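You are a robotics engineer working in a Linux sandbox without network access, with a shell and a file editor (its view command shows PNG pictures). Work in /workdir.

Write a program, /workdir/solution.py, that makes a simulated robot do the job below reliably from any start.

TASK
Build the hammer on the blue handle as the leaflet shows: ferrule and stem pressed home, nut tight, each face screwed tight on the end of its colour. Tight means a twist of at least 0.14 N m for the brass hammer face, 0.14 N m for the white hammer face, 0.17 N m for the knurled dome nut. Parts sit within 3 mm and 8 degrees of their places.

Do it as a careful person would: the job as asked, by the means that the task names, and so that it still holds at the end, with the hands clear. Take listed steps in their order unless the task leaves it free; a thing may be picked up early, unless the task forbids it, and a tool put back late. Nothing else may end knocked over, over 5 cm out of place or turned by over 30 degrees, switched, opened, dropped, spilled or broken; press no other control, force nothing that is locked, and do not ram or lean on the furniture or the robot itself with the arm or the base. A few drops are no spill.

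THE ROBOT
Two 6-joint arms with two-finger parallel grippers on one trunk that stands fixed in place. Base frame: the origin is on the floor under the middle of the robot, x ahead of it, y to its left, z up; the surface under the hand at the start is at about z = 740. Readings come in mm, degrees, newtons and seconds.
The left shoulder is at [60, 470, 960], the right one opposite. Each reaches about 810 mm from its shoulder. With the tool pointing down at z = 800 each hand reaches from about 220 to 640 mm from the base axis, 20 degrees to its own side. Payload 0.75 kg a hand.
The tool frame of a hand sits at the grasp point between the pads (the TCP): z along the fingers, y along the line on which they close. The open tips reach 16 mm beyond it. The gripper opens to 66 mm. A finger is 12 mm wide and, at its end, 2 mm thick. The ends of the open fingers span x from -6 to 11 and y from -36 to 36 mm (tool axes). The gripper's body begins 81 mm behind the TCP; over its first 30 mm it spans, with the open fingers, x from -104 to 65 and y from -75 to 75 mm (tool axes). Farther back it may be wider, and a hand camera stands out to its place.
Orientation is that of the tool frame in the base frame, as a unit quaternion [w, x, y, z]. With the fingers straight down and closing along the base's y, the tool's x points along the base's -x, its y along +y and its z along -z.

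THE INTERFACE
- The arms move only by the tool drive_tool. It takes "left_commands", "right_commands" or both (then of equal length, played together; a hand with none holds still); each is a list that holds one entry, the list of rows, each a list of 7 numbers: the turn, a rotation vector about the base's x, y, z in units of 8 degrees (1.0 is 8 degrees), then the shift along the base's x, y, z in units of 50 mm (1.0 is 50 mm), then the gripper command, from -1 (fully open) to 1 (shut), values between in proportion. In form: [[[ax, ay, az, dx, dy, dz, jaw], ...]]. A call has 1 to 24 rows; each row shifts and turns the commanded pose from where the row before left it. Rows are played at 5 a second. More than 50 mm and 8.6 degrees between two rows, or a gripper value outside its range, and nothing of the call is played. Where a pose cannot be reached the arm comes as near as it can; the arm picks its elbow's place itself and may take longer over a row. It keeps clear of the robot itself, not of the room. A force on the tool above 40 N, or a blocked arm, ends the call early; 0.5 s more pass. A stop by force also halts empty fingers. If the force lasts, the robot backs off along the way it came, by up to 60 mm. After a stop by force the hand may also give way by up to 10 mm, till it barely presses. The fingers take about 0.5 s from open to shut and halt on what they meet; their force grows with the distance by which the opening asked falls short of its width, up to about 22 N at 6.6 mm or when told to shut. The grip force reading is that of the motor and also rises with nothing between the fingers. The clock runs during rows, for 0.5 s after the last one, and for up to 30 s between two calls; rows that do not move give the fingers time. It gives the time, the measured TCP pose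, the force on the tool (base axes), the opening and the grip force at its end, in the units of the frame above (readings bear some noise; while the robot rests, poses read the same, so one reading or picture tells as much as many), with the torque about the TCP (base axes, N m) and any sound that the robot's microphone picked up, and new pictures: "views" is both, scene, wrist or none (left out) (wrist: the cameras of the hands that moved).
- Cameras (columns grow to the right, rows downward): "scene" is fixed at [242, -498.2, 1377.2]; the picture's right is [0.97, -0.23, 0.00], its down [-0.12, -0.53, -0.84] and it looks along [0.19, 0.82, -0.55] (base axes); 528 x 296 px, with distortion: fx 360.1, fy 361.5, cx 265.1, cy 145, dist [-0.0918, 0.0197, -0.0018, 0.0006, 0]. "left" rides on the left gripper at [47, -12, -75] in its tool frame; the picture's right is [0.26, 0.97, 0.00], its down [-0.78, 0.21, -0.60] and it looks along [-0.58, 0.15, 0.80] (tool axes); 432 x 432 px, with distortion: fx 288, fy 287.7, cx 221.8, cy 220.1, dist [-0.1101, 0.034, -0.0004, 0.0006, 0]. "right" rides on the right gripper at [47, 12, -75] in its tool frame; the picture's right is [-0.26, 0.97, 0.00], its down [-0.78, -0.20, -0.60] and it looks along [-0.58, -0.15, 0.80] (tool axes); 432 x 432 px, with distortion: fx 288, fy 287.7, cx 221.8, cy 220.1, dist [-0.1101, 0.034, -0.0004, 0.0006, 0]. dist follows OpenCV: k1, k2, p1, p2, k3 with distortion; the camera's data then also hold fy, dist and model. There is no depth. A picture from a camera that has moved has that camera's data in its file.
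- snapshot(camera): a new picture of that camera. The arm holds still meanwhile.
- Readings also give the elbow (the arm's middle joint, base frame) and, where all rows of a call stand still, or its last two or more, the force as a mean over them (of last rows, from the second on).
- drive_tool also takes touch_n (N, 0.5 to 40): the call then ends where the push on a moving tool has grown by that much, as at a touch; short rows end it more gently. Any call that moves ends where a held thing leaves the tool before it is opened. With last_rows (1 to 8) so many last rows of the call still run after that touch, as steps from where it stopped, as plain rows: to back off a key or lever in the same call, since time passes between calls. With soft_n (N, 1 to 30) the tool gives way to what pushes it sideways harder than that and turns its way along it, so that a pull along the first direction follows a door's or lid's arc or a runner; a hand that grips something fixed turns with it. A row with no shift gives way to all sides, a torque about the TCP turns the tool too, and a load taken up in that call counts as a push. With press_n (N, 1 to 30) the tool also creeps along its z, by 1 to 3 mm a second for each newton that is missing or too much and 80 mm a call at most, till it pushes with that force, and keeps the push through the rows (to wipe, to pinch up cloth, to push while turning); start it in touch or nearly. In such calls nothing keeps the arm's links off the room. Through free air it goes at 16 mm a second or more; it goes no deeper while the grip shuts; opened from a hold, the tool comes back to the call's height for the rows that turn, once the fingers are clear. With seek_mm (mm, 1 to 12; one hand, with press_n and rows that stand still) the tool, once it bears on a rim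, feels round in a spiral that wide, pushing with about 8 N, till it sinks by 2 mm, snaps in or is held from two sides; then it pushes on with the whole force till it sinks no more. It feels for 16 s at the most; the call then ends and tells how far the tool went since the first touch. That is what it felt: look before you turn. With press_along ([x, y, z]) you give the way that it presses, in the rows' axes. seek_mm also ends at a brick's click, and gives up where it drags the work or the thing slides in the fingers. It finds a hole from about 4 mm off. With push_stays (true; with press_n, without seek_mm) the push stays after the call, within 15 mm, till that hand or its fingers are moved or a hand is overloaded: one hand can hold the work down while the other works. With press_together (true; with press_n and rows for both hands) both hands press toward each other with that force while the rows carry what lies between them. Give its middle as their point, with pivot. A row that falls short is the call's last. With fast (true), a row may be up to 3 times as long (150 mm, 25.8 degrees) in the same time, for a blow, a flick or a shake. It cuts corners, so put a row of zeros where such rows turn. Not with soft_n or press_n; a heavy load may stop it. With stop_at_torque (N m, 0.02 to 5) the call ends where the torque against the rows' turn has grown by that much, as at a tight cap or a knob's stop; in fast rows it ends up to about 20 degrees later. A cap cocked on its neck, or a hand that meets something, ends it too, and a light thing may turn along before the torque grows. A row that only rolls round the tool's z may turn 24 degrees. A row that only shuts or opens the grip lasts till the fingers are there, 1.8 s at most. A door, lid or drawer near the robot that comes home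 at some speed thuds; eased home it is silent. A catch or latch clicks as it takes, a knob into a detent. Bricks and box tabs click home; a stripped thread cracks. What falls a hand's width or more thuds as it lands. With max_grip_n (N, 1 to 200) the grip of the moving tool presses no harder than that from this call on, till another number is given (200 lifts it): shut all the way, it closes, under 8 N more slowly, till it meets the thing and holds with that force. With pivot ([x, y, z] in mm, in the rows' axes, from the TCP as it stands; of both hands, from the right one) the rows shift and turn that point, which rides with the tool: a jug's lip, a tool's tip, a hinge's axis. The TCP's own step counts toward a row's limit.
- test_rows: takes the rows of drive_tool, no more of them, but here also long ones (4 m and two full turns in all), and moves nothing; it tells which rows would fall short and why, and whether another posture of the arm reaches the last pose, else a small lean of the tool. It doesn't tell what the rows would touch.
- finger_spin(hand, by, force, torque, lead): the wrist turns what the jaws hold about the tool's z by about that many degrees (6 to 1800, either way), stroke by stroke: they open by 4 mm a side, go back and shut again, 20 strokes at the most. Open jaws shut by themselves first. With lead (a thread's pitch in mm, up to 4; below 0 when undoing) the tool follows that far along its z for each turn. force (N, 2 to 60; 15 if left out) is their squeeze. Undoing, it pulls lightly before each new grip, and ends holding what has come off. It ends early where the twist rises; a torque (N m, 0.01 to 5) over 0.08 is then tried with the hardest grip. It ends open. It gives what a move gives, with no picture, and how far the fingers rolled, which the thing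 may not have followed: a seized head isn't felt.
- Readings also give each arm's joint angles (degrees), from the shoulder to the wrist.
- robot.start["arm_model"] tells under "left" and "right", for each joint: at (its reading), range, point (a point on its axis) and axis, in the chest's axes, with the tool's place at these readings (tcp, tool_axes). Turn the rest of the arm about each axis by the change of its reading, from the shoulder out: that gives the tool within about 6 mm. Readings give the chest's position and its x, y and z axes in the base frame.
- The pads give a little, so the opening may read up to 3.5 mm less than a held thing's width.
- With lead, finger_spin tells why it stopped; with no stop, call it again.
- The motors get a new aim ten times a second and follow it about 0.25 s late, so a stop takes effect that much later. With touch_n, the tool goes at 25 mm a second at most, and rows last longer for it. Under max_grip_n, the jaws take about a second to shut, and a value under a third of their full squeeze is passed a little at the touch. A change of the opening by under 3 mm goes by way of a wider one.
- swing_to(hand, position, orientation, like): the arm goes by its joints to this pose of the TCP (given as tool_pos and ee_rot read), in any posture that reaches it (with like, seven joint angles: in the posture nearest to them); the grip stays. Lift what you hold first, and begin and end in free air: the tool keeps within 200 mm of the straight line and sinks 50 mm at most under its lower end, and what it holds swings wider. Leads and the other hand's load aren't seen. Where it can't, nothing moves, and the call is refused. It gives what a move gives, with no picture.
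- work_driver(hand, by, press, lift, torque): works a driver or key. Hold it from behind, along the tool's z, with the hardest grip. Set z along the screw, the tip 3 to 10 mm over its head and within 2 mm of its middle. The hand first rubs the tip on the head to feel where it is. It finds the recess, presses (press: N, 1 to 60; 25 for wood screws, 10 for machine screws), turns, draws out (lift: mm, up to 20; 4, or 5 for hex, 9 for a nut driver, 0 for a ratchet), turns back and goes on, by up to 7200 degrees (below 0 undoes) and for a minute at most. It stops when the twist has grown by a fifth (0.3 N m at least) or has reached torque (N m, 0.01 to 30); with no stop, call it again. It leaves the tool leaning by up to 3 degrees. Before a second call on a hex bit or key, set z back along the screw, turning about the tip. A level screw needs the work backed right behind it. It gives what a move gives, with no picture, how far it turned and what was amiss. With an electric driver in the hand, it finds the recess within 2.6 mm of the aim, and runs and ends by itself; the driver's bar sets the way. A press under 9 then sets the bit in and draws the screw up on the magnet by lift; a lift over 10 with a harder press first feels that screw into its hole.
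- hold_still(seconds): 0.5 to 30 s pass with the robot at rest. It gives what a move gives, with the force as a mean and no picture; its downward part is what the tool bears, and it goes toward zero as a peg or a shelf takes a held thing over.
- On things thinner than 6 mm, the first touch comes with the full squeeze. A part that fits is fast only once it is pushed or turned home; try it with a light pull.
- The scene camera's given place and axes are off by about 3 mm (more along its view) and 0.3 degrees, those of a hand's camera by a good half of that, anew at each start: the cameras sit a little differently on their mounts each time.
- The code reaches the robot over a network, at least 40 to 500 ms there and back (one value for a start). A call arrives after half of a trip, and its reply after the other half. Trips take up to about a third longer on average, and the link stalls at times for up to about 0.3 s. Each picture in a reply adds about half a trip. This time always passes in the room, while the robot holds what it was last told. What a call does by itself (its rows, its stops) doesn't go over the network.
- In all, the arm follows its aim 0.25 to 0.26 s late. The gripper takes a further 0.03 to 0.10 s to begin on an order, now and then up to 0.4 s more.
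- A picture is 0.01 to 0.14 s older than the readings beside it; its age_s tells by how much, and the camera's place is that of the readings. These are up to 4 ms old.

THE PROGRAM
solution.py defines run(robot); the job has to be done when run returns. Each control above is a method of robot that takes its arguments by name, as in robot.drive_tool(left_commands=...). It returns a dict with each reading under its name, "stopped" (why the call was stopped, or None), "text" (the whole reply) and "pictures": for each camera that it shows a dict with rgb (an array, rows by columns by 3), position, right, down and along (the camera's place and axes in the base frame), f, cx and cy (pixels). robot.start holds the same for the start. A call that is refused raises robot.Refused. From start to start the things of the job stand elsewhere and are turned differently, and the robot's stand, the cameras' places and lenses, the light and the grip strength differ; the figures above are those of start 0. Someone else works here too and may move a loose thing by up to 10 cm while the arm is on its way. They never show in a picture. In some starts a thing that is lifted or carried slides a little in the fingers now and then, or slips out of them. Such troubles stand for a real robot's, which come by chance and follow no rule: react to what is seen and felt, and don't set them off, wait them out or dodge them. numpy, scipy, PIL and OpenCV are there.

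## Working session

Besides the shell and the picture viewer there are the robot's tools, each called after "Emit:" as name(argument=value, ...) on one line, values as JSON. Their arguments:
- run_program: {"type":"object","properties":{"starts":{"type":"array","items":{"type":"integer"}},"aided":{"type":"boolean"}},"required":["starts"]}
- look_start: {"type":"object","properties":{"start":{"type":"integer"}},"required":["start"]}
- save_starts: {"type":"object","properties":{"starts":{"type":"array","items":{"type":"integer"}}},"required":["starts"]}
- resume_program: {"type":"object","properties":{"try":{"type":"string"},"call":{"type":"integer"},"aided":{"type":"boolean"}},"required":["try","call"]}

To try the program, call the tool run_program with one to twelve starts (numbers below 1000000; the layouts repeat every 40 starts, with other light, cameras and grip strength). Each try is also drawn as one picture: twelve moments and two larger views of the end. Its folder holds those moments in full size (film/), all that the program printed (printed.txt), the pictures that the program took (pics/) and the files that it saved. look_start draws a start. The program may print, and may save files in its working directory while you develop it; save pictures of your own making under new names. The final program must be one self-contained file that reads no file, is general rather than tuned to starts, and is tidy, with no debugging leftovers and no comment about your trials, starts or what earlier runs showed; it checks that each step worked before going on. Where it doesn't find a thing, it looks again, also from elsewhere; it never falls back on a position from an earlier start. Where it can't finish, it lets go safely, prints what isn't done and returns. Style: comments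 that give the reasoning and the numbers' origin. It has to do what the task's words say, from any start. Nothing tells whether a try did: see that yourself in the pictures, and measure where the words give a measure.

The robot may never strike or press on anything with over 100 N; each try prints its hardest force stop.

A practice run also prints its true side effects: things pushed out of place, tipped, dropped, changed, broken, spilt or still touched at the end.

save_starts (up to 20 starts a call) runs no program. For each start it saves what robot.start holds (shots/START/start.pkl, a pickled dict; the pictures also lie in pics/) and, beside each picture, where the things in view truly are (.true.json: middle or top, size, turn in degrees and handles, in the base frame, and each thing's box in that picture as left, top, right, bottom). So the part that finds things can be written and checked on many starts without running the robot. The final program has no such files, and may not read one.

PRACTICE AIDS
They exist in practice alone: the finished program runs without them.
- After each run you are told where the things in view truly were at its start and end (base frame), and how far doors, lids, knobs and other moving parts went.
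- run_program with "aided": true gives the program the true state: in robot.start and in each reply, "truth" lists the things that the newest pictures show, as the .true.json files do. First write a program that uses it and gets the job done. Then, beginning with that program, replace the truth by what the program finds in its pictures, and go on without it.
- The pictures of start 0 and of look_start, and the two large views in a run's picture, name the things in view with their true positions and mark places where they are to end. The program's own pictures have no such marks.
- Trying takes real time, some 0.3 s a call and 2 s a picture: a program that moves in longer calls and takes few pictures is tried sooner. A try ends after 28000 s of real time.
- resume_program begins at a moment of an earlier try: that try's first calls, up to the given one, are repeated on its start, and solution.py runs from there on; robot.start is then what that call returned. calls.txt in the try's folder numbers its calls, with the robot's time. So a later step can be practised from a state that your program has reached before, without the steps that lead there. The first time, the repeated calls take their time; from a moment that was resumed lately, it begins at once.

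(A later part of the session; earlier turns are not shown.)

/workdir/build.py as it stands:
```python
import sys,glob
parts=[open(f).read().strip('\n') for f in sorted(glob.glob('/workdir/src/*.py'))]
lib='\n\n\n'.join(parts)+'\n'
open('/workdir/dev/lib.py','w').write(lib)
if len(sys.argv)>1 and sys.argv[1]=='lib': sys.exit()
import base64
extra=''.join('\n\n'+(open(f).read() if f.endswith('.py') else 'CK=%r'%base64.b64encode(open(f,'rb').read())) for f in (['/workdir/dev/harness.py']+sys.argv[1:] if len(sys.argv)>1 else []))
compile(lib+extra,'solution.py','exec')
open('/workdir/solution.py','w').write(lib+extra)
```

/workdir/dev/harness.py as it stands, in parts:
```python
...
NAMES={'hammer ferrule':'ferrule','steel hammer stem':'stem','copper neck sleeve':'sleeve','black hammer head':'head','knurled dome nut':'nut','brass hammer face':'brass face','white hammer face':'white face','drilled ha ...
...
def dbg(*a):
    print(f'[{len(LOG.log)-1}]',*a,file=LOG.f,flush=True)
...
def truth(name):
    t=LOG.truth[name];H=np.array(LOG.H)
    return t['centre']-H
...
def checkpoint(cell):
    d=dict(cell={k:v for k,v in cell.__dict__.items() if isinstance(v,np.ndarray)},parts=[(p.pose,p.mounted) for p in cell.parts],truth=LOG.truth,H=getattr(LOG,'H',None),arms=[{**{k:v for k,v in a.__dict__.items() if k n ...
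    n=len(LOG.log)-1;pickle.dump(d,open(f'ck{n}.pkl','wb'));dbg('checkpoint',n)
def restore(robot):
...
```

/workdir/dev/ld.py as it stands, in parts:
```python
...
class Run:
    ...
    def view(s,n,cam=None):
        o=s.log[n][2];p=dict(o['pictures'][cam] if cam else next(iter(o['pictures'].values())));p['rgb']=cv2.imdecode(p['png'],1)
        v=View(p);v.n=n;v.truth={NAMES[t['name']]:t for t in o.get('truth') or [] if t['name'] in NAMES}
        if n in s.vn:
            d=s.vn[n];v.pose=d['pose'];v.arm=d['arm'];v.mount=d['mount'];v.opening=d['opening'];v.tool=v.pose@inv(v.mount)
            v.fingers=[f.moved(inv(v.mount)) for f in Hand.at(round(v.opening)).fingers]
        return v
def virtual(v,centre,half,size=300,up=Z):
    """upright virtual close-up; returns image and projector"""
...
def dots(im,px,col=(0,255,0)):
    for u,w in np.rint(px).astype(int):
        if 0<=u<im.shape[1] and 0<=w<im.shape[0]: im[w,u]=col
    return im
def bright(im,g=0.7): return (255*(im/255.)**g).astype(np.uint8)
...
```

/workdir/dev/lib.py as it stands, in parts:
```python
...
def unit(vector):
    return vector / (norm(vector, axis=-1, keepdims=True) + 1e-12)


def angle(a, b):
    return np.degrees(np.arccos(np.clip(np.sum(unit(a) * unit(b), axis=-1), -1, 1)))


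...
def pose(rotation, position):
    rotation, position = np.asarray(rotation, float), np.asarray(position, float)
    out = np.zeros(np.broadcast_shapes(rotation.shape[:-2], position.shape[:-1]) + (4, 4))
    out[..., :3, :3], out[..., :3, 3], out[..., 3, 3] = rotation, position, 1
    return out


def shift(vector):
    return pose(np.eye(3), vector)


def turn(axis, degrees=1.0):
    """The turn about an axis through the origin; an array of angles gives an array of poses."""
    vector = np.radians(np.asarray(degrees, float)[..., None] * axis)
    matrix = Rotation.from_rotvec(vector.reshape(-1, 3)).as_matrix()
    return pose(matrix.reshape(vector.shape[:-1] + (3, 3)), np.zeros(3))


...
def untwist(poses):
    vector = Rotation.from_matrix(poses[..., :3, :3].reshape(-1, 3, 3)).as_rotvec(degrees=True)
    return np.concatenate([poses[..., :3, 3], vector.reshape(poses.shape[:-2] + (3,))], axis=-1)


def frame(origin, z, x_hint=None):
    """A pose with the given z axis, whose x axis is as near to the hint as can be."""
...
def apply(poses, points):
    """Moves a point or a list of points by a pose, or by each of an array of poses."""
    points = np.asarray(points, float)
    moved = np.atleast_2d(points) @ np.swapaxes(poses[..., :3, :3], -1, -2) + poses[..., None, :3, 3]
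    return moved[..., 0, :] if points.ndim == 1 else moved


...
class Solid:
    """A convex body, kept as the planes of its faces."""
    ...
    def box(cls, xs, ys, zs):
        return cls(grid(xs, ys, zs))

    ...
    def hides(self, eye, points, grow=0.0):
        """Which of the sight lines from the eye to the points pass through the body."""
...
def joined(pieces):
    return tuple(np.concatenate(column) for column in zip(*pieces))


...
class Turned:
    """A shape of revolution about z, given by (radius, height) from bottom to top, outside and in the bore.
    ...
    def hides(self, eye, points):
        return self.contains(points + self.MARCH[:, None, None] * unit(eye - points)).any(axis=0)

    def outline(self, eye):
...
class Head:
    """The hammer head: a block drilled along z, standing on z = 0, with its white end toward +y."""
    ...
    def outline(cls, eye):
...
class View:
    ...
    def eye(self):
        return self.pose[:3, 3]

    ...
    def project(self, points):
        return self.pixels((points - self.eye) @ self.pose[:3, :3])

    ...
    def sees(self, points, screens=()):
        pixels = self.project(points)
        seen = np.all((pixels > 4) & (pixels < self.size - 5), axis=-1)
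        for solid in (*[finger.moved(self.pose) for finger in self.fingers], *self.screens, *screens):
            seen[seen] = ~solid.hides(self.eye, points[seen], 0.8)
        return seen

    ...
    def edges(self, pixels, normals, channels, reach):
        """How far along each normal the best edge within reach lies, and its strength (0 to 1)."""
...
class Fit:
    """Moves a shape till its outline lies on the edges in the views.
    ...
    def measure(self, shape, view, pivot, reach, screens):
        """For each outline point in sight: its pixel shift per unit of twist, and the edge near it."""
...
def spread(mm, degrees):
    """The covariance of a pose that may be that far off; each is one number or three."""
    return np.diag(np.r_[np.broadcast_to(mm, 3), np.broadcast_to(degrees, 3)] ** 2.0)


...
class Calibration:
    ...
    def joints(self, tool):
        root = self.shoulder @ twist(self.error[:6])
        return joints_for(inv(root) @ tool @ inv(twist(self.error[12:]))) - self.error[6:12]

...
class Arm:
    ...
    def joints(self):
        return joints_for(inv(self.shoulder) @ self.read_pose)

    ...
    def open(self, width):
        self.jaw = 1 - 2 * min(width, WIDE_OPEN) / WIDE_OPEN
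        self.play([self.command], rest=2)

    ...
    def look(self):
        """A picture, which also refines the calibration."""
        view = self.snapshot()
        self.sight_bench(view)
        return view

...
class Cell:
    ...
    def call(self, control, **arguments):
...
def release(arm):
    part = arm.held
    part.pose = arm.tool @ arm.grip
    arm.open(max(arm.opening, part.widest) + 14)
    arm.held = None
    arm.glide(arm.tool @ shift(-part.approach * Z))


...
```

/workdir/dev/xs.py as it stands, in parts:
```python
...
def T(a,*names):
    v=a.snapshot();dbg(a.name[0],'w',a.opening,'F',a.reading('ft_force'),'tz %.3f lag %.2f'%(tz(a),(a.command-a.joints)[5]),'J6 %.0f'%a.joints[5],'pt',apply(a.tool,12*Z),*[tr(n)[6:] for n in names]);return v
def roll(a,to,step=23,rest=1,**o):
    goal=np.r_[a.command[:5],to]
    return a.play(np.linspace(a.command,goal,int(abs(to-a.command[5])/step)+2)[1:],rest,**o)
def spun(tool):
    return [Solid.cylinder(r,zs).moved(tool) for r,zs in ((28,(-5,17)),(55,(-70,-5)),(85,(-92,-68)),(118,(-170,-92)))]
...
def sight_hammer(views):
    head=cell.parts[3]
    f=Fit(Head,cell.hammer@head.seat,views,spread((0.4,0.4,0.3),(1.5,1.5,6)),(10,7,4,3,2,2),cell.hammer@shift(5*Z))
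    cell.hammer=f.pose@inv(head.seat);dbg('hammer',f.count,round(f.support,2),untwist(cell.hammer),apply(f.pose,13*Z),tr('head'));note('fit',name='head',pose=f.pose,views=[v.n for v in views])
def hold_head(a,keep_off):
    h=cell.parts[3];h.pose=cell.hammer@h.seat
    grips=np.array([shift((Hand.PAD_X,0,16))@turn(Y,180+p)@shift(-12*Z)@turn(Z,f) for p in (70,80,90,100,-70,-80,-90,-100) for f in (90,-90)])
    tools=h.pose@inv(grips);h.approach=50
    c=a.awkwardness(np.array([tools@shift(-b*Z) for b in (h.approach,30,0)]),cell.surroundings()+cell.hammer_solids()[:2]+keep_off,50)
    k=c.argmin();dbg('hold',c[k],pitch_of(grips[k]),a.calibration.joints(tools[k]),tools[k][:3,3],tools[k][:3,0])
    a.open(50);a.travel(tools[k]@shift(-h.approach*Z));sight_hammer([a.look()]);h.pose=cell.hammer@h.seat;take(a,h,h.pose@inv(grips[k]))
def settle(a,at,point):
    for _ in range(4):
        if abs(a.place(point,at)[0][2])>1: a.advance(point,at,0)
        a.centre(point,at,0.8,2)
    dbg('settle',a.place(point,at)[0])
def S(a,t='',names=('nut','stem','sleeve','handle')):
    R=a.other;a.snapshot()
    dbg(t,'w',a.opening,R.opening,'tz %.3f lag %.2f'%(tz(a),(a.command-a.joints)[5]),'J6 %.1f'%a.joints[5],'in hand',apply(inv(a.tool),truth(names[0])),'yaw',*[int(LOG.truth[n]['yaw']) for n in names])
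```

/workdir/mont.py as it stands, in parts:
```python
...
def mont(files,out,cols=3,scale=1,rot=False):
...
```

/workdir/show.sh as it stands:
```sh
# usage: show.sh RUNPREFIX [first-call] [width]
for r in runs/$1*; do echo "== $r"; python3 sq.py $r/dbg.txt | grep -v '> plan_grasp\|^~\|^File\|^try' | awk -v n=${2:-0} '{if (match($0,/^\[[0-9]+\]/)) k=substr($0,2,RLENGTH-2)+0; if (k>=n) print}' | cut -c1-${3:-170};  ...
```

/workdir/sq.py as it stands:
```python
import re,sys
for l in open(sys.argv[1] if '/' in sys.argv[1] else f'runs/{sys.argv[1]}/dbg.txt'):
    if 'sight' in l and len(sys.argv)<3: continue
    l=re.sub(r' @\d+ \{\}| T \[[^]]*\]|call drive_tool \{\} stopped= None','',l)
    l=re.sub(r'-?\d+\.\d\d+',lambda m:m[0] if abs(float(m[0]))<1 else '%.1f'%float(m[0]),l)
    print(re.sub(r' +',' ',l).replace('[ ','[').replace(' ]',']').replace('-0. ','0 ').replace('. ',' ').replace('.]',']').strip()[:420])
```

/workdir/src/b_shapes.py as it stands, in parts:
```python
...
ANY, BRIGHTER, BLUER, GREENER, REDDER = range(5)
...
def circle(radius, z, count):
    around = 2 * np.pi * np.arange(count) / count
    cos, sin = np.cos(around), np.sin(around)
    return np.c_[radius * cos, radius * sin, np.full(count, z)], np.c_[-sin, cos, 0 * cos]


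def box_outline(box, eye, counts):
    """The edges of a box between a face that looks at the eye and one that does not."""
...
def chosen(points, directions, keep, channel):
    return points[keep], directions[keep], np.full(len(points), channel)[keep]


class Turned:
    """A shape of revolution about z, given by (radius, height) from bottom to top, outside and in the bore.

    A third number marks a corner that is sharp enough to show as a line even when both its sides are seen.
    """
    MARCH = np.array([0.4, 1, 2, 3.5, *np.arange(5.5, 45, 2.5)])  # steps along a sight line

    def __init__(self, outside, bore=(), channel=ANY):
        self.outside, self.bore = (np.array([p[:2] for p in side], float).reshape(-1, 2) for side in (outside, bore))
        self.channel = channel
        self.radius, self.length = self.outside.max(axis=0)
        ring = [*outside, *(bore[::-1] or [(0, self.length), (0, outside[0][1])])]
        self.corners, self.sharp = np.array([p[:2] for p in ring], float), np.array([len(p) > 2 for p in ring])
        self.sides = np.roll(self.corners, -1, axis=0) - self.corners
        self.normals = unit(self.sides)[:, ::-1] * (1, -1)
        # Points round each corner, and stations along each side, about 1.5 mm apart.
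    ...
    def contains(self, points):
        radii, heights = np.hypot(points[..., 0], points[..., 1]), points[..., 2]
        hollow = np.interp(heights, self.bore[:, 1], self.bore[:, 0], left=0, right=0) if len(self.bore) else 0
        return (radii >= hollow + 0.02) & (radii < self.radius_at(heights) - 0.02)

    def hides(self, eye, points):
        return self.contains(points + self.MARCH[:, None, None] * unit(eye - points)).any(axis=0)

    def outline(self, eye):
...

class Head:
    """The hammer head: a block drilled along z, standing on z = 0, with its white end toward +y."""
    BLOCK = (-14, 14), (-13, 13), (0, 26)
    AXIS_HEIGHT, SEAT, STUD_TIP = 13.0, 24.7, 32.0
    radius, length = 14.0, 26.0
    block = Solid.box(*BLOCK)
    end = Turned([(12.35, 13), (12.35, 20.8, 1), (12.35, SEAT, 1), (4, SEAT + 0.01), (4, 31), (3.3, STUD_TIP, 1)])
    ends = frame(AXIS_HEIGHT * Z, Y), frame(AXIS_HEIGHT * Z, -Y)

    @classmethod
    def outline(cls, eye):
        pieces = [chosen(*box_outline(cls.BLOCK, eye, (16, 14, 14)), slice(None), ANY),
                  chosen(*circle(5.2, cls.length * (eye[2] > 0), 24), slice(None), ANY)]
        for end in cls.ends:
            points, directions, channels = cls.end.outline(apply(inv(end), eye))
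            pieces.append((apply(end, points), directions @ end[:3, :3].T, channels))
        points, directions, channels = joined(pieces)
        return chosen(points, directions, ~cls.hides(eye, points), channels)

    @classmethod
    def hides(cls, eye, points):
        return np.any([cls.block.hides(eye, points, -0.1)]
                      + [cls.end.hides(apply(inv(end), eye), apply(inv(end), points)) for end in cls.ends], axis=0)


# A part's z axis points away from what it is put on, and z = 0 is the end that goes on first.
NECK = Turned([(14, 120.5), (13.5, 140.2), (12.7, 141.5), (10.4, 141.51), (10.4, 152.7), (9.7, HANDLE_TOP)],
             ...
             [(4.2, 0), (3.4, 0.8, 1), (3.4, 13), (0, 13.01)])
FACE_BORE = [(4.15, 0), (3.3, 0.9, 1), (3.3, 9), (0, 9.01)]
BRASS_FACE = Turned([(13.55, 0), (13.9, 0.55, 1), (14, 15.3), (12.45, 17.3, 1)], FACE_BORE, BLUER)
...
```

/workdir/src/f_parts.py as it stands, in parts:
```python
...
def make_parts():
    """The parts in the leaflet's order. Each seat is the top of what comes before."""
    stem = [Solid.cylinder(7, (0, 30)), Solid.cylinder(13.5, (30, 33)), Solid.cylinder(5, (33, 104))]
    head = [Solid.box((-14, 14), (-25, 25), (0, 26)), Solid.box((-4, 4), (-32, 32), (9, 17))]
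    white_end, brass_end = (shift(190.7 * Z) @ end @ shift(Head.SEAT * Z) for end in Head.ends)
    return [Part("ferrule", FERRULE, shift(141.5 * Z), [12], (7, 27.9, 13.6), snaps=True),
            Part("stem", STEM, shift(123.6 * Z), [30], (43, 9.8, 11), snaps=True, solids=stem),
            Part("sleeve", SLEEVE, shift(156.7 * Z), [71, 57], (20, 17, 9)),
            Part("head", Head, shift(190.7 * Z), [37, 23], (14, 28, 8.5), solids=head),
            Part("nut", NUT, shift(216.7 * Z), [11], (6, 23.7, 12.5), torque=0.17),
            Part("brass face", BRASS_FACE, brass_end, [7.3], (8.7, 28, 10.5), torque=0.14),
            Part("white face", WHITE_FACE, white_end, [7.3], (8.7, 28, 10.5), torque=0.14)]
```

```bash
cd /workdir && bash show.sh 034 0 160 | sed 's/TRUTH //g'
```

```text
== runs/034_start13
[2] l w 35.6 F [5.3 -4.3 0.4] tz 0.102 lag -0.70 J6 -159 pt [-0.58 1.1 230.8] nut [0 3 227] tilt 1 yaw 89.0
[5] settle [0.47 0.38 -0.07]
[7] w 23.0 27.0 tz 0.010 lag -0.31 J6 -159.7 in hand [2.1 0.24 10.5] yaw 89 -4 170 -91
[9] w 23.0 27.0 tz -0.154 lag 0.56 J6 -60.6 in hand [2.3 0.55 10.5] yaw -10 -4 171 -90
[11] w 23.0 27.0 tz -0.160 lag 0.38 J6 -30.4 in hand [2.7 -0.05 10.7] yaw -41 -4 171 -90
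[13] w 23.0 27.0 tz -0.195 lag 0.31 J6 -0.3 in hand [1.8 0.36 10.7] yaw -70 -5 169 -90
[15] w 22.3 27.0 tz -0.177 lag 0.63 J6 29.4 in hand [-0.12 0.66 10.5] yaw -86 -10 165 -90
[17] w 22.3 27.0 tz -0.141 lag 0.45 J6 59.6 in hand [-4.2 0.03 11.3] yaw -98 -15 160 -91
[19] w 19.4 27.0 tz -0.199 lag 0.44 J6 89.6 in hand [-9.4 0.11 11.0] yaw -100 -17 157 -91
[20] call drive_tool {} stopped= stopped in row 3 (left hand): the held thing left the tool; the commanded pose is now the measured one stopped in row 3 (left h
[20] Traceback (most recent call last):
for j in (-60,-30,0,30,60,90,120): roll(L,j,rest=1);S(L)
return a.play(np.linspace(a.command,goal,int(abs(to-a.command[5])/step)+2)[1:],rest,**o)
raise Trouble(reply["stopped"])
<run_path>.Trouble: stopped in row 3 (left hand): the held thing left the tool; the commanded pose is now the measured one
```

```bash
cd /workdir
cat > dev/x10.py <<'E'
def main(robot):
    cell=restore(robot);L,R=cell.arms;p=cell.parts[4];R.held=cell.handle
    roll(L,-160);T(L,'nut');at=shift(truth('nut')-2*Z)
    settle(L,at,np.array([3,0,12.5]));L.open(0);S(L)
    roll(L,-60);S(L)
    for t in (0.02,0.02,0.04,0.06,0.08):
        o=roll(L,L.command[5]+(75 if L.joints[5]<-30 else 20),10,rest=0,stop_at_torque=t);S(L)
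        if L.opening<22: break
    L.open(36);roll(L,-100);T(L,'nut');at=shift(truth('nut')-2*Z)
    settle(L,at,np.array([3,0,12.5]));checkpoint(cell)
    for t in (0.2,0.4):
        o=cell.call('finger_spin',hand='left',by=90,lead=1.25,force=15,torque=t);dbg(o['time_s']);L.command=L.joints;S(L)
E
python3 build.py runs/030_start13/ck246.pkl dev/xc.py dev/xs.py dev/x10.py
```

```text
(no output)
```

Emit:
resume_program(try="030_start13", call=246, aided=true)

```text
start 13: the program ran to its end; ended at 511 s after 39 calls; force stops 0; side effects: hammer handle is still touched; picture: runs/035_start13/film.png
truly, at the start (base frame, mm): copper neck sleeve middle [499.0, 224.0, 771.0], turned 168.0 degrees; black hammer head middle [477.0, -30.0, 775.0], turned 108.0 degrees; hammer ferrule middle [354.0, 102.0, 760.0], turned -64.0 degrees; steel hammer stem middle [411.0, 300.0, 806.0], turned 119.0 degrees; knurled dome nut middle [317.0, 33.0, 763.0], turned -126.0 degrees; brass hammer face middle [443.0, 213.0, 763.0], turned 145.0 degrees; white hammer face middle [348.0, -59.0, 763.0], turned 50.0 degrees; drilled hammer handle middle [435.0, 105.0, 833.0], turned -90.0 degrees; orange tin lid middle [350.0, -198.0, 747.0], turned -90.0 degrees; orange tin lid middle [440.0, -198.0, 747.0], turned -90.0 degrees; steel holding block middle [435.0, 105.0, 772.0], turned -90.0 degrees; hammer parts board middle [425.0, 105.0, 761.0], turned -90.0 degrees; small wax tin middle [350.0, -285.0, 758.0], turned -90.0 degrees; yellow duster middle [393.0, 537.0, 761.0], its own corners [[438.0, 429.0, 741.0], [432.0, 508.0, 741.0], [341.0, 626.0, 743.0], [391.0, 446.0, 750.0]], 19% lying open; small wax tin middle [440.0, -285.0, 758.0], turned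 -90.0 degrees; pink cloth middle [636.0, 484.0, 764.0], its own corners [[641.0, 591.0, 741.0], [630.0, 497.0, 741.0], [574.0, 446.0, 782.0], [620.0, 550.0, 751.0]], 23% lying open
truly, at the end (base frame, mm): copper neck sleeve middle [437.0, 108.0, 928.0], turned 146.0 degrees; black hammer head middle [438.0, 109.0, 958.0], turned -131.0 degrees; hammer ferrule middle [437.0, 108.0, 901.0], turned -66.0 degrees; steel hammer stem middle [437.0, 108.0, 929.0], turned -28.0 degrees; knurled dome nut middle [438.0, 109.0, 980.0], turned -111.0 degrees; brass hammer face middle [443.0, 213.0, 763.0], turned 145.0 degrees; white hammer face middle [348.0, -59.0, 763.0], turned 50.0 degrees; drilled hammer handle middle [436.0, 106.0, 834.0], turned -91.0 degrees; steel holding block middle [435.0, 106.0, 772.0], turned -90.0 degrees; hammer parts board middle [425.0, 105.0, 761.0], turned -90.0 degrees; hammer leaflet middle [684.0, 100.0, 875.0], turned -85.0 degrees; orange tin lid middle [350.0, -198.0, 747.0], turned -90.0 degrees; brown polish stand middle [540.0, -306.0, 755.0], turned -90.0 degrees; pink cloth middle [636.0, 484.0, 764.0], its own corners [[641.0, 591.0, 741.0], [630.0, 497.0, 741.0], [574.0, 446.0, 782.0], [620.0, 550.0, 751.0]], 23% lying open
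calls 40 real 136 cpu 1
```

```bash
cd /workdir && bash show.sh 035 0 420 | sed 's/TRUTH //g'
```

```text
== runs/035_start13
[2] l w 35.6 F [5.3 -4.3 0.4] tz 0.102 lag -0.70 J6 -159 pt [-0.58 1.1 230.8] nut [0 3 227] tilt 1 yaw 89.0
[9] settle [0.49 0.38 -0.84]
[11] w 23.0 27.0 tz 0.097 lag -0.32 J6 -159.7 in hand [3.1 -0.59 9.5] yaw 89 -4 170 -91
[13] w 23.0 27.0 tz -0.134 lag 0.52 J6 -60.5 in hand [3.3 0.24 10.5] yaw -10 -4 170 -90
[15] w 22.3 27.0 tz -0.168 lag 0.27 J6 14.7 in hand [2.0 -0.03 10.3] yaw -75 -8 166 -90
[17] w 22.3 27.0 tz -0.186 lag 0.51 J6 34.5 in hand [1.4 -0.37 10.3] yaw -91 -15 159 -91
[18] call drive_tool {'stop_at_torque': 0.04} stopped= stopped in row 3 (left hand): the torque grew by the amount asked; the commanded pose is now the measured one stopped in row 3 (left hand): the torque grew by the amount asked; the commanded pose is now the measured one
[19] w 22.3 27.0 tz 0.208 lag 0.00 J6 40.7 in hand [1.2 -0.44 10.3] yaw -97 -16 158 -90
[20] call drive_tool {'stop_at_torque': 0.06} stopped= stopped in row 3 (left hand): the torque grew by the amount asked; the commanded pose is now the measured one stopped in row 3 (left hand): the torque grew by the amount asked; the commanded pose is now the measured one
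[21] w 22.3 27.0 tz 0.161 lag 0.00 J6 43.1 in hand [0.21 -0.39 10.1] yaw -99 -18 156 -91
[22] call drive_tool {'stop_at_torque': 0.08} stopped= stopped in row 3 (left hand): the torque grew by the amount asked; the commanded pose is now the measured one stopped in row 3 (left hand): the torque grew by the amount asked; the commanded pose is now the measured one
[23] w 22.3 27.0 tz 0.119 lag 0.00 J6 45.1 in hand [0.32 -0.61 10.1] yaw -100 -19 155 -91
[26] l w 36.4 F [-12.1 12.7 -4.5] tz 0.117 lag -0.40 J6 -100 pt [0.68 5.4 226.3] nut [0 3 226] tilt 1 yaw -100.0
[35] settle [-0.92 -0.87 0.58]
[35] checkpoint 35
[36] call finger_spin {'hand': 'left', 'by': 90, 'lead': 1.2, 'force': 15, 'torque': 0.2} stopped= the grip shut on nothing fingers rolled: 45.0 | strokes: 1 | stopped: the grip shut on nothing
[36] 508.7
[37] w 0.0 27.0 tz -0.017 lag 0.00 J6 -30.6 in hand [-11.3 0.65 12.9] yaw -111 -28 146 -91
[38] call finger_spin {'hand': 'left', 'by': 90, 'lead': 1.2, 'force': 15, 'torque': 0.4} stopped= the jaws are shut, and hold nothing fingers rolled: 0.0 | strokes: 0 | stopped: the jaws are shut, and hold nothing
[38] 511.1
[39] w 0.0 27.0 tz -0.042 lag 0.00 J6 -30.7 in hand [-11.8 0.84 9.3] yaw -111 -28 146 -91
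```

```bash
cd /workdir
tail -7 runs/035_start13/calls.txt | cut -c1-150; cat > dev/x10.py <<'E'
def main(robot):
    cell=restore(robot);L,R=cell.arms;p=cell.parts[4];R.held=cell.handle
    L.open(50);release(R);sight_hammer([L.look()])
    hold_head(R,spun(L.tool)[1:])
    T(L,'nut');at=shift(truth('nut')-1*Z)
    settle(L,at,np.array([4,0,12.5]));checkpoint(cell);L.open(0);S(L)
    for k in range(12):
        roll(L,L.command[5]+(2 if k<6 else 5),rest=2);S(L)
    for k in range(4):
        roll(L,L.command[5]-2,rest=2);S(L,'back')
E
python3 build.py runs/035_start13/ck35.pkl dev/xc.py dev/xs.py dev/x10.py
```

```text
279 479.4 s drive_tool
280 480.4 s drive_tool
281 481.5 s drive_tool
282 508.7 s finger_spin
283 508.8 s snapshot
284 511.1 s finger_spin
285 511.2 s snapshot
```

Emit:
resume_program(try="035_start13", call=281, aided=true)

```text
start 13: the program ran to its end; ended at 539 s after 60 calls; force stops 0; side effects: hammer head is still touched; hammer nut is still touched; picture: runs/036_start13/film.png
truly, at the start (base frame, mm): copper neck sleeve middle [499.0, 224.0, 771.0], turned 168.0 degrees; black hammer head middle [477.0, -30.0, 775.0], turned 108.0 degrees; hammer ferrule middle [354.0, 102.0, 760.0], turned -64.0 degrees; steel hammer stem middle [411.0, 300.0, 806.0], turned 119.0 degrees; knurled dome nut middle [317.0, 33.0, 763.0], turned -126.0 degrees; brass hammer face middle [443.0, 213.0, 763.0], turned 145.0 degrees; white hammer face middle [348.0, -59.0, 763.0], turned 50.0 degrees; drilled hammer handle middle [435.0, 105.0, 833.0], turned -90.0 degrees; orange tin lid middle [350.0, -198.0, 747.0], turned -90.0 degrees; orange tin lid middle [440.0, -198.0, 747.0], turned -90.0 degrees; steel holding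 block middle [435.0, 105.0, 772.0], turned -90.0 degrees; hammer parts board middle [425.0, 105.0, 761.0], turned -90.0 degrees; small wax tin middle [350.0, -285.0, 758.0], turned -90.0 degrees; yellow duster middle [393.0, 537.0, 761.0], its own corners [[438.0, 429.0, 741.0], [432.0, 508.0, 741.0], [341.0, 626.0, 743.0], [391.0, 446.0, 750.0]], 19% lying open; small wax tin middle [440.0, -285.0, 758.0], turned -90.0 degrees; pink cloth middle [636.0, 484.0, 764.0], its own corners [[641.0, 591.0, 741.0], [630.0, 497.0, 741.0], [574.0, 446.0, 782.0], [620.0, 550.0, 751.0]], 23% lying open
truly, at the end (base frame, mm): copper neck sleeve middle [437.0, 105.0, 928.0], turned 157.0 degrees; black hammer head middle [438.0, 106.0, 958.0], turned 158.0 degrees; hammer ferrule middle [437.0, 106.0, 901.0], turned -65.0 degrees; steel hammer stem middle [437.0, 106.0, 929.0], turned -18.0 degrees; knurled dome nut middle [438.0, 105.0, 980.0], turned -111.0 degrees; brass hammer face middle [443.0, 213.0, 763.0], turned 145.0 degrees; white hammer face middle [348.0, -59.0, 763.0], turned 50.0 degrees; drilled hammer handle middle [436.0, 106.0, 834.0], turned -90.0 degrees; steel holding block middle [435.0, 106.0, 772.0], turned -90.0 degrees; hammer parts board middle [425.0, 105.0, 761.0], turned -90.0 degrees; hammer leaflet middle [684.0, 100.0, 875.0], turned -85.0 degrees; orange tin lid middle [350.0, -198.0, 747.0], turned -90.0 degrees
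calls 61 real 135 cpu 1
```

```bash
cd /workdir && bash show.sh 036 0 160 | sed 's/TRUTH //g'
```

```text
== runs/036_start13
[1] > release right t 483
[4] hammer 263 0.37 [-0.46 -0.21 -0.83 0.16 0.88 -2.2] [2.7 -0.83 202.8] head [5 1 204] tilt 90 yaw 168.0
[4] hold 0.06063934153362674 90.0 [42.9 47.9 75.1 123.5 53.6 51.6] [2.0 -16.8 198.3] [0.02 0 1]
[7] hammer 222 0.62 [-0.42 -0.66 -1.2 -1.9 0.86 -6.4] [3.0 6.0 202.3] head [5 1 204] tilt 90 yaw 168.0
[7] > take right head t 491
[18] l w 49.7 F [-2.7 -0.4 20.5] tz -0.029 lag -0.22 J6 -100 pt [-0.12 5.5 225.5] nut [4 -1 226] tilt 1 yaw -99.0
[26] settle [-0.66 -0.38 -1.5]
[26] checkpoint 26
[28] w 22.7 27.4 tz 0.150 lag -0.18 J6 -99.8 in hand [2.9 1.2 10.2] yaw -98 -16 158 -89
[30] w 22.7 27.4 tz -0.232 lag 0.58 J6 -98.6 in hand [2.8 0.76 10.2] yaw -99 -16 158 -89
[32] w 22.7 27.4 tz -0.278 lag 0.68 J6 -96.7 in hand [3 1.1 10.3] yaw -101 -17 158 -89
[34] w 22.7 27.4 tz -0.190 lag 0.80 J6 -94.8 in hand [3.2 0.86 10.1] yaw -102 -17 158 -89
[36] w 22.7 27.4 tz -0.268 lag 0.55 J6 -92.5 in hand [2.8 0.08 10.1] yaw -104 -17 158 -89
[38] w 23.0 27.4 tz -0.317 lag 0.61 J6 -90.6 in hand [3.5 0.93 10.3] yaw -105 -17 158 -89
[40] w 23.0 27.4 tz -0.261 lag 0.59 J6 -88.6 in hand [3.8 0.74 10.3] yaw -106 -17 158 -90
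[42] w 23.0 27.4 tz -0.186 lag 0.52 J6 -83.5 in hand [4.7 0.66 10.1] yaw -106 -18 157 -90
[44] w 22.7 27.4 tz -0.213 lag 0.46 J6 -78.5 in hand [5.8 0.71 10.3] yaw -106 -18 157 -90
[46] w 22.7 27.4 tz -0.189 lag 0.53 J6 -73.5 in hand [6.5 -0.01 10.1] yaw -106 -18 157 -90
[48] w 22.3 27.4 tz -0.369 lag 0.74 J6 -68.7 in hand [7.3 -0.13 10.0] yaw -107 -18 157 -90
[50] w 22.3 27.4 tz -0.387 lag 0.97 J6 -64.0 in hand [7.6 -0.46 9.9] yaw -110 -18 157 -90
[52] w 22.7 27.4 tz -0.357 lag 0.86 J6 -58.9 in hand [8.2 -0.78 9.9] yaw -112 -18 157 -90
[54] back w 22.7 27.4 tz 0.219 lag -0.65 J6 -59.4 in hand [8.6 0.32 10.0] yaw -112 -18 157 -90
[56] back w 22.7 27.4 tz 0.215 lag -0.25 J6 -61.7 in hand [7.8 0.33 10.2] yaw -112 -18 157 -90
[58] back w 22.7 27.4 tz 0.219 lag -0.61 J6 -63.4 in hand [7.4 0.4 10.2] yaw -112 -18 157 -90
[60] back w 22.3 27.4 tz 0.255 lag -0.40 J6 -65.6 in hand [7.6 -0.41 10] yaw -111 -18 157 -90
```

```bash
cd /workdir
rm -f v/*; cat > t.py <<'E'
from dev.ld import *
ims=[]
for name in ['012_start0','012_start19']:
    r=Run(name)
    c=np.array([42,-135,21.])
    best=[]
    for n in r.vn:
        loc=apply(inv(r.vn[n]['pose']),c)
        if loc[2]>0 and abs(loc[0]/loc[2])<0.5 and abs(loc[1]/loc[2])<0.5 and norm(loc)<150: best.append(n)
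    vs=[r.view(n) for n in best]
    f=Fit(Head,shift((40,-137,8)),vs,spread((3,3,1),(.5,.5,5)),(14,10,7,4,3,2,2));print(len(vs),untwist(f.pose),f.support,vs[0].truth['head'],vs[0].truth.get('handle'))
    for v in vs[:3]:
        im,pr=virtual(v,apply(f.pose,13*Z),38,500);P=apply(f.pose,Head.outline(apply(inv(f.pose),v.eye))[0]);im=bright(im,.6)
        for d in ((0,0),(1,0),(0,1),(1,1)): dots(im,pr(P)+d-.5)
        ims.append(im)
mont(ims,'v/a.png',3)
E
python3 t.py
```

```text
4 [  42.   -135.58    8.45   -0.98   -0.23   -1.04] 0.6784574205006078 {'name': 'black hammer head', 'centre': [527.0, 20.0, 775.0], 'size': [26.0, 28.0, 64.0], 'yaw': 109.0, 'tilt': 90, 'foot_top_z': [762.0, 788.0]} {'name': 'drilled hammer handle', 'centre': [485.0, 155.0, 833.0], 'size': [30.0, 30.0, 147.0], 'yaw': -90.0, 'tilt': 0, 'foot_top_z': [760.0, 907.0]}
5 [  42.01 -135.51    8.19    0.32    0.22   -0.03] 0.6090353294908042 {'name': 'black hammer head', 'centre': [477.0, -30.0, 775.0], 'size': [26.0, 28.0, 64.0], 'yaw': 112.0, 'tilt': 90, 'foot_top_z': [762.0, 788.0]} {'name': 'drilled hammer handle', 'centre': [435.0, 105.0, 833.0], 'size': [30.0, 30.0, 147.0], 'yaw': -90.0, 'tilt': 0, 'foot_top_z': [760.0, 907.0]}
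```

View /workdir/v/a.png

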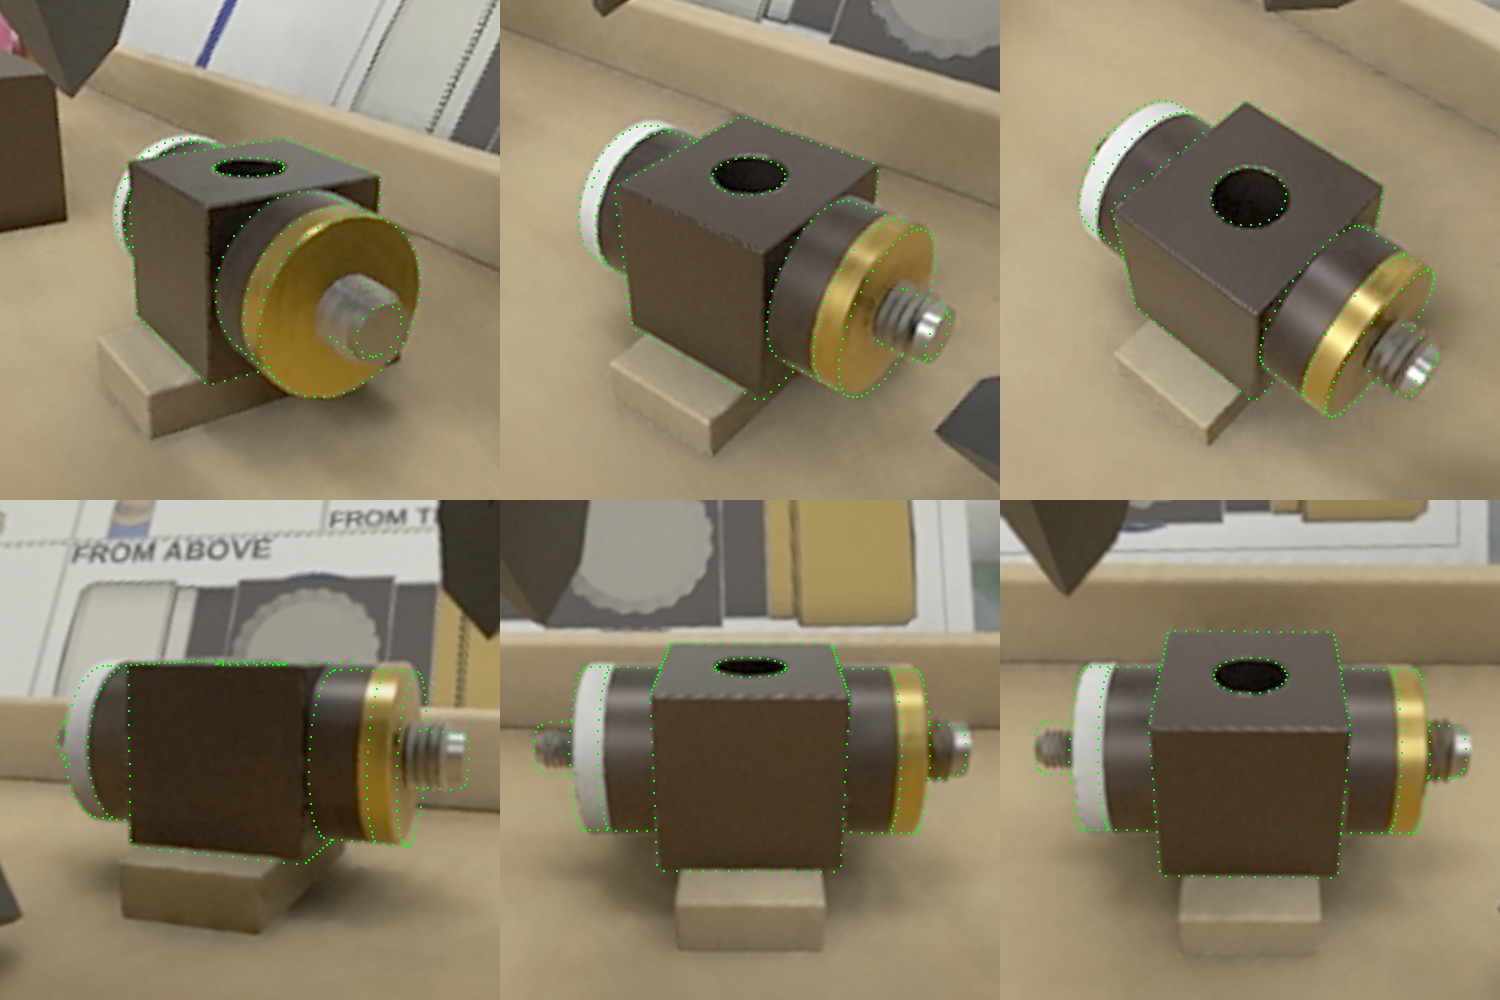

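```bash
cd /workdir && python3 - <<'E'
from dev.ed import sub
sub('b','''    end = Turned([(12.35, 13), (12.35, 20.8, 1), (12.35, SEAT, 1), (4, SEAT + 0.01), (4, 31), (3.3, STUD_TIP, 1)])
''','''    barrel = [(12.35, 13), (12.35, 20.8, 1), (12.35, SEAT, 1)]
    studs = (Turned(barrel + [(2.9, SEAT + 0.01), (2.9, 30), (2.3, 30.5), (2.3, STUD_TIP)]),
             Turned(barrel + [(3.9, SEAT + 0.01), (3.9, 29), (3.2, 29.5), (3.2, STUD_TIP)]))
''')
sub('b','''        for end in cls.ends:
            points, directions, channels = cls.end.outline(apply(inv(end), eye))
''','''        for end, stud in zip(cls.ends, cls.studs):
            points, directions, channels = stud.outline(apply(inv(end), eye))
''')
sub('b','''                      + [cls.end.hides(apply(inv(end), eye), apply(inv(end), points)) for end in cls.ends], axis=0)''','''                      + [stud.hides(apply(inv(end), eye), apply(inv(end), points)) for end, stud in zip(cls.ends, cls.studs)], axis=0)''')
E
python3 build.py lib; cat > t.py <<'E'
from dev.ld import *
sets=[]
for name in ['012_start0','012_start19','012_start27']:
    r=Run(name);c=np.array([42,-135,21.]);best=[]
    for n in r.vn:
        loc=apply(inv(r.vn[n]['pose']),c)
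        if loc[2]>0 and abs(loc[0]/loc[2])<0.6 and abs(loc[1]/loc[2])<0.6 and norm(loc)<230: best.append(n)
    vs=[r.view(n) for n in best]
    f=Fit(Head,shift((42,-135,8)),vs,spread((3,3,1),(.5,.5,5)),(7,4,3,2,2));sets.append([vs,f.pose]);print(len(vs),f.support)
def setp(p):
    hx,hy,h,r0,r1,c0,S,T=p
    Head.BLOCK=(-hx,hx),(-hy,hy),(13-h,13+h);Head.block=Solid.box(*Head.BLOCK)
    b=[(r0,hy),(r1,c0,1),(r1,S,1)]
    Head.studs=Turned(b+[(2.9,S+.01),(2.9,30),(2.3,30.5),(2.3,T)]),Turned(b+[(3.9,S+.01),(3.9,29),(3.2,29.5),(3.2,T)])
def sup(p,upd=False):
    setp(p);t=0
    for s in sets:
        if upd: s[1]=Fit(Head,s[1],s[0],spread(1,1),(2,2)).pose
        f=object.__new__(Fit);f.pose=s[1]
        _,o,st=joined([f.measure(Head,v,s[1],2,()) for v in s[0]]);t+=np.mean(st*np.exp(-o**2/0.8))
    return t/3
p=np.array([14,13,13,12.35,12.35,20.8,24.7,32])
for it in range(4):
    print(p,sup(p,True))
    for k in range(8):
        d=np.linspace(-.5,.5,7);s=[sup(p+np.eye(8)[k]*x) for x in d];a,b,_=np.polyfit(d,s,2)
        p[k]+=np.clip(-b/2/a,-.5,.5) if a<0 else d[np.argmax(s)]
print(p,sup(p,True),[untwist(s[1]) for s in sets])
E
time python3 t.py
```

```text
7 0.6631757199845537
5 0.6274376338769453
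9 0.6268829457061962
[14.   13.   13.   12.35 12.35 20.8  24.7  32.  ] 0.4903649224536553
[13.89 12.99 12.91 12.84 12.44 20.3  24.2  31.67] 0.5701207704699193
[13.89 12.97 12.91 12.69 12.61 20.27 24.04 31.17] 0.60436229480813
[13.89 12.95 12.91 12.65 12.67 20.23 24.   30.67] 0.6168868858423747
[13.89 12.93 12.91 12.65 12.71 20.2  23.97 30.48] 0.6217235314516492 [array([  41.91, -135.45,    8.59,    0.02,   -0.  ,   -0.1 ]), array([  41.89, -135.7 ,    8.39,   -0.09,   -0.12,   -0.07]), array([  42.13, -135.41,    8.25,   -0.13,   -0.79,   -0.17])]
real	0m15.814s
user	0m14.702s
sys	0m0.109s
```

```bash
cd /workdir && python3 - <<'E'
from dev.ed import sub
s=open('src/b_shapes.py').read()
a=s.index('class Head:');b=s.index("# A part's z axis points away")
s=s[:a]+'''class Drilled:
    """A box that stands on z = 0, with a hole along z."""

    def __init__(self, box, radius):
        self.box, self.radius, self.solid = box, radius, Solid.box(*box)

    def outline(self, eye):
        mouth = circle(self.radius, self.box[2][1] * (eye[2] > 0), 24)
        return chosen(*joined([box_outline(self.box, eye, (16, 14, 14)), mouth]), slice(None), ANY)

    def hides(self, eye, points):
        return self.solid.hides(eye, points, -0.1)


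class Group:
    """Shapes that belong together, each with its pose."""

    def __init__(self, members, radius=None, length=None):
        self.members, self.radius, self.length = members, radius, length

    def outline(self, eye):
        pieces = []
        for shape, at in self.members:
            points, directions, channels = shape.outline(apply(inv(at), eye))
            pieces.append((apply(at, points), directions @ at[:3, :3].T, channels))
        points, directions, channels = joined(pieces)
        return chosen(points, directions, ~self.hides(eye, points), channels)

    def hides(self, eye, points):
        return np.any([shape.hides(apply(inv(at), eye), apply(inv(at), points)) for shape, at in self.members], axis=0)


'''+s[b:]
s=s.replace('''FACE_BORE = [''','''# The head has its white end toward +y, and a thinner stud there than on its brass end.
BARREL = [(12.7, -11), (12.7, -3.8, 1), (12.7, 0, 1)]
WHITE_END, BRASS_END = (frame((0, 24 * side, 13), side * Y) for side in (1, -1))
HEAD = Group([(Drilled(((-13.9, 13.9), (-12.95, 12.95), (0.1, 25.9)), 5.2), np.eye(4)),
              (Turned(BARREL + [(2.9, 0.01), (2.9, 5.5), (2.3, 6), (2.3, 7.5)]), WHITE_END),
              (Turned(BARREL + [(3.9, 0.01), (3.9, 5), (3.2, 5.5), (3.2, 7.8)]), BRASS_END)], 14, 26)
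FACE_BORE = [''')
open('src/b_shapes.py','w').write(s)
sub('b','''    MARCH = np.array([0.4, 1, 2, 3.5, *np.arange(5.5, 45, 2.5)])  # steps along a sight line

''','\n')
sub('b','''        return self.contains(points + self.MARCH[:, None, None] * unit(eye - points)).any(axis=0)
''','''        """Tests each sight line just off its point, and all along where it passes the shape."""
        middle, rays = self.outside[[0, -1], 1].mean(), unit(eye - points)
        size = np.hypot(self.radius, self.length - middle)
        passing = np.sum((middle * Z - points) * rays, axis=1) + np.arange(-size, size, 2.5)[:, None]
        steps = np.r_[np.outer([0.4, 1, 2], np.ones(len(points))), passing.clip(3.5)]
        return self.contains(points + steps[..., None] * rays).any(axis=0)
''')
sub('f','''    white_end, brass_end = (shift(190.7 * Z) @ end @ shift(Head.SEAT * Z) for end in Head.ends)
''','''    white_end, brass_end = shift(190.7 * Z) @ [WHITE_END, BRASS_END]
''')
E
sed -i 's/\bHead\b/HEAD/g' src/f_parts.py dev/xs.py; python3 build.py lib; cat > t.py <<'E'
from dev.ld import *
runs=[Run(n) for n in ['012_start0','012_start19','012_start27']]
def near(r,c,d=200):
    out=[]
    for n in r.vn:
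        loc=apply(inv(r.vn[n]['pose']),c)
        if loc[2]>0 and abs(loc[0]/loc[2])<0.6 and abs(loc[1]/loc[2])<0.6 and norm(loc)<d: out.append(r.view(n))
    return out
def tru(r):
    t={}
    for _,_,o in r.log:
        for x in o.get('truth') or []:
            if x['name'] in NAMES: t[NAMES[x['name']]]=x
    H=np.array(t['handle']['centre'])*[1,1,0]+[0,0,754]
    for x in t.values(): x['c']=x['centre']-H
    return t
print({k:v['size'] for k,v in tru(runs[0]).items()})
# handle profile
zs=np.arange(42,142,6);res={z:[] for z in zs}
for r in runs:
    for v in near(r,np.array([0,0,100.]),300):
        for z in zs:
            side=unit(np.cross(Z,v.eye))
            P=np.array([z*Z+13*side,z*Z-13*side])
            if not v.sees(P).all() or angle(v.eye-z*Z,Z)<35: continue
            px=v.project(P);d=v.project(P+[side,-side])-px;k=norm(d,axis=1)
            o,s=v.edges(px,unit(d),np.array([REDDER]*2),7)
            if s.min()>.8: res[z].append(13+(o/k).mean())
print([(int(z),round(float(np.median(res[z])),1),len(res[z])) for z in zs])
def fitp(name,make,p,rng=.5):
    sets=[]
    for r in runs:
        t=tru(r)[name]
        if 5<t['tilt']<175: continue
        vs=near(r,t['c']);sh=make(p)
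        P=shift(t['c'])@turn(X,180*((name=='white face')!=(t['tilt']>150)))@shift(-Z*sh.length/2)
        sets.append([vs,Fit(sh,P,vs,spread(1.5,.5),(5,4,3,2,2)).pose,t['c']])
    def sup(p,upd=False):
        sh=make(p);t=0
        for s in sets:
            if upd: s[1]=Fit(sh,s[1],s[0],spread(1,.2),(2,2)).pose
            f=object.__new__(Fit);f.pose=s[1]
            _,o,st=joined([f.measure(sh,v,s[1],2,()) for v in s[0]]);t+=np.mean(st*np.exp(-o**2/0.8))
        return t/len(sets)
    p=np.array(p,float);print(name,p,sup(p,True))
    for it in range(4):
        for k in range(len(p)):
            d=np.linspace(-rng,rng,7);s=[sup(p+np.eye(len(p))[k]*x) for x in d];a,b,_=np.polyfit(d,s,2)
            p[k]+=np.clip(-b/2/a,-rng,rng) if a<0 else d[np.argmax(s)]
        x=sup(p,True)
    print(p,x,[(len(s[0]),s[1][:3,3]-s[2]) for s in sets])
fitp('nut',lambda p:Turned([(p[0],0,1),(p[0],p[1],1),(p[2],15.3),(5,p[3]),(0,18.2)],[(4.2,0),(3.4,.8,1),(3.4,13),(0,13.01)]),[11.85,12,9.2,17.5])
fitp('white face',lambda p:Turned([(p[0]-.4,0),(p[0],.55,1),(p[0],15.3),(p[1],16.7),(11.5,17.3)],[(p[2],0),(p[3],.9,1),(p[3],9),(0,9.01)]),[14,13.1,4.15,3.3],.4)
E
time python3 t.py
```

```text
{'sleeve': [22.0, 22.0, 34.0], 'head': [26.0, 28.0, 64.0], 'ferrule': [28.0, 28.0, 12.0], 'stem': [27.0, 27.0, 104.0], 'nut': [24.0, 24.0, 18.0], 'brass face': [28.0, 28.0, 18.0], 'white face': [28.0, 28.0, 18.0], 'handle': [30.0, 30.0, 147.0], 'block': [100.0, 80.0, 36.0]}
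[(42, 12.3, 2), (48, 12.1, 4), (54, 13.0, 6), (60, 13.0, 8), (66, 13.0, 4), (72, 13.3, 2), (78, 13.3, 2), (84, 13.5, 6), (90, 13.8, 8), (96, 14.0, 8), (102, 13.3, 9), (108, 14.1, 11), (114, 13.1, 8), (120, 14.0, 11), (126, 13.7, 10), (132, 13.5, 9), (138, 13.5, 14)]
nut [11.85 12.    9.2  17.5 ] 0.6674429933578421
[11.86 12.03  9.5  17.52] 0.6754524785308874 [(6, array([ 0.37,  0.61, -8.68])), (8, array([-0.19, -0.85, -8.43])), (9, array([-0.3 , -0.84, -8.96]))]
white face [14.   13.1   4.15  3.3 ] 0.6309054340116576
[13.91 13.48  4.39  3.31] 0.6354916037027571 [(5, array([-0.22,  0.17, 10.03])), (6, array([ 0.04, -0.74,  9.95]))]
real	0m7.026s
user	0m6.803s
sys	0m0.128s
```

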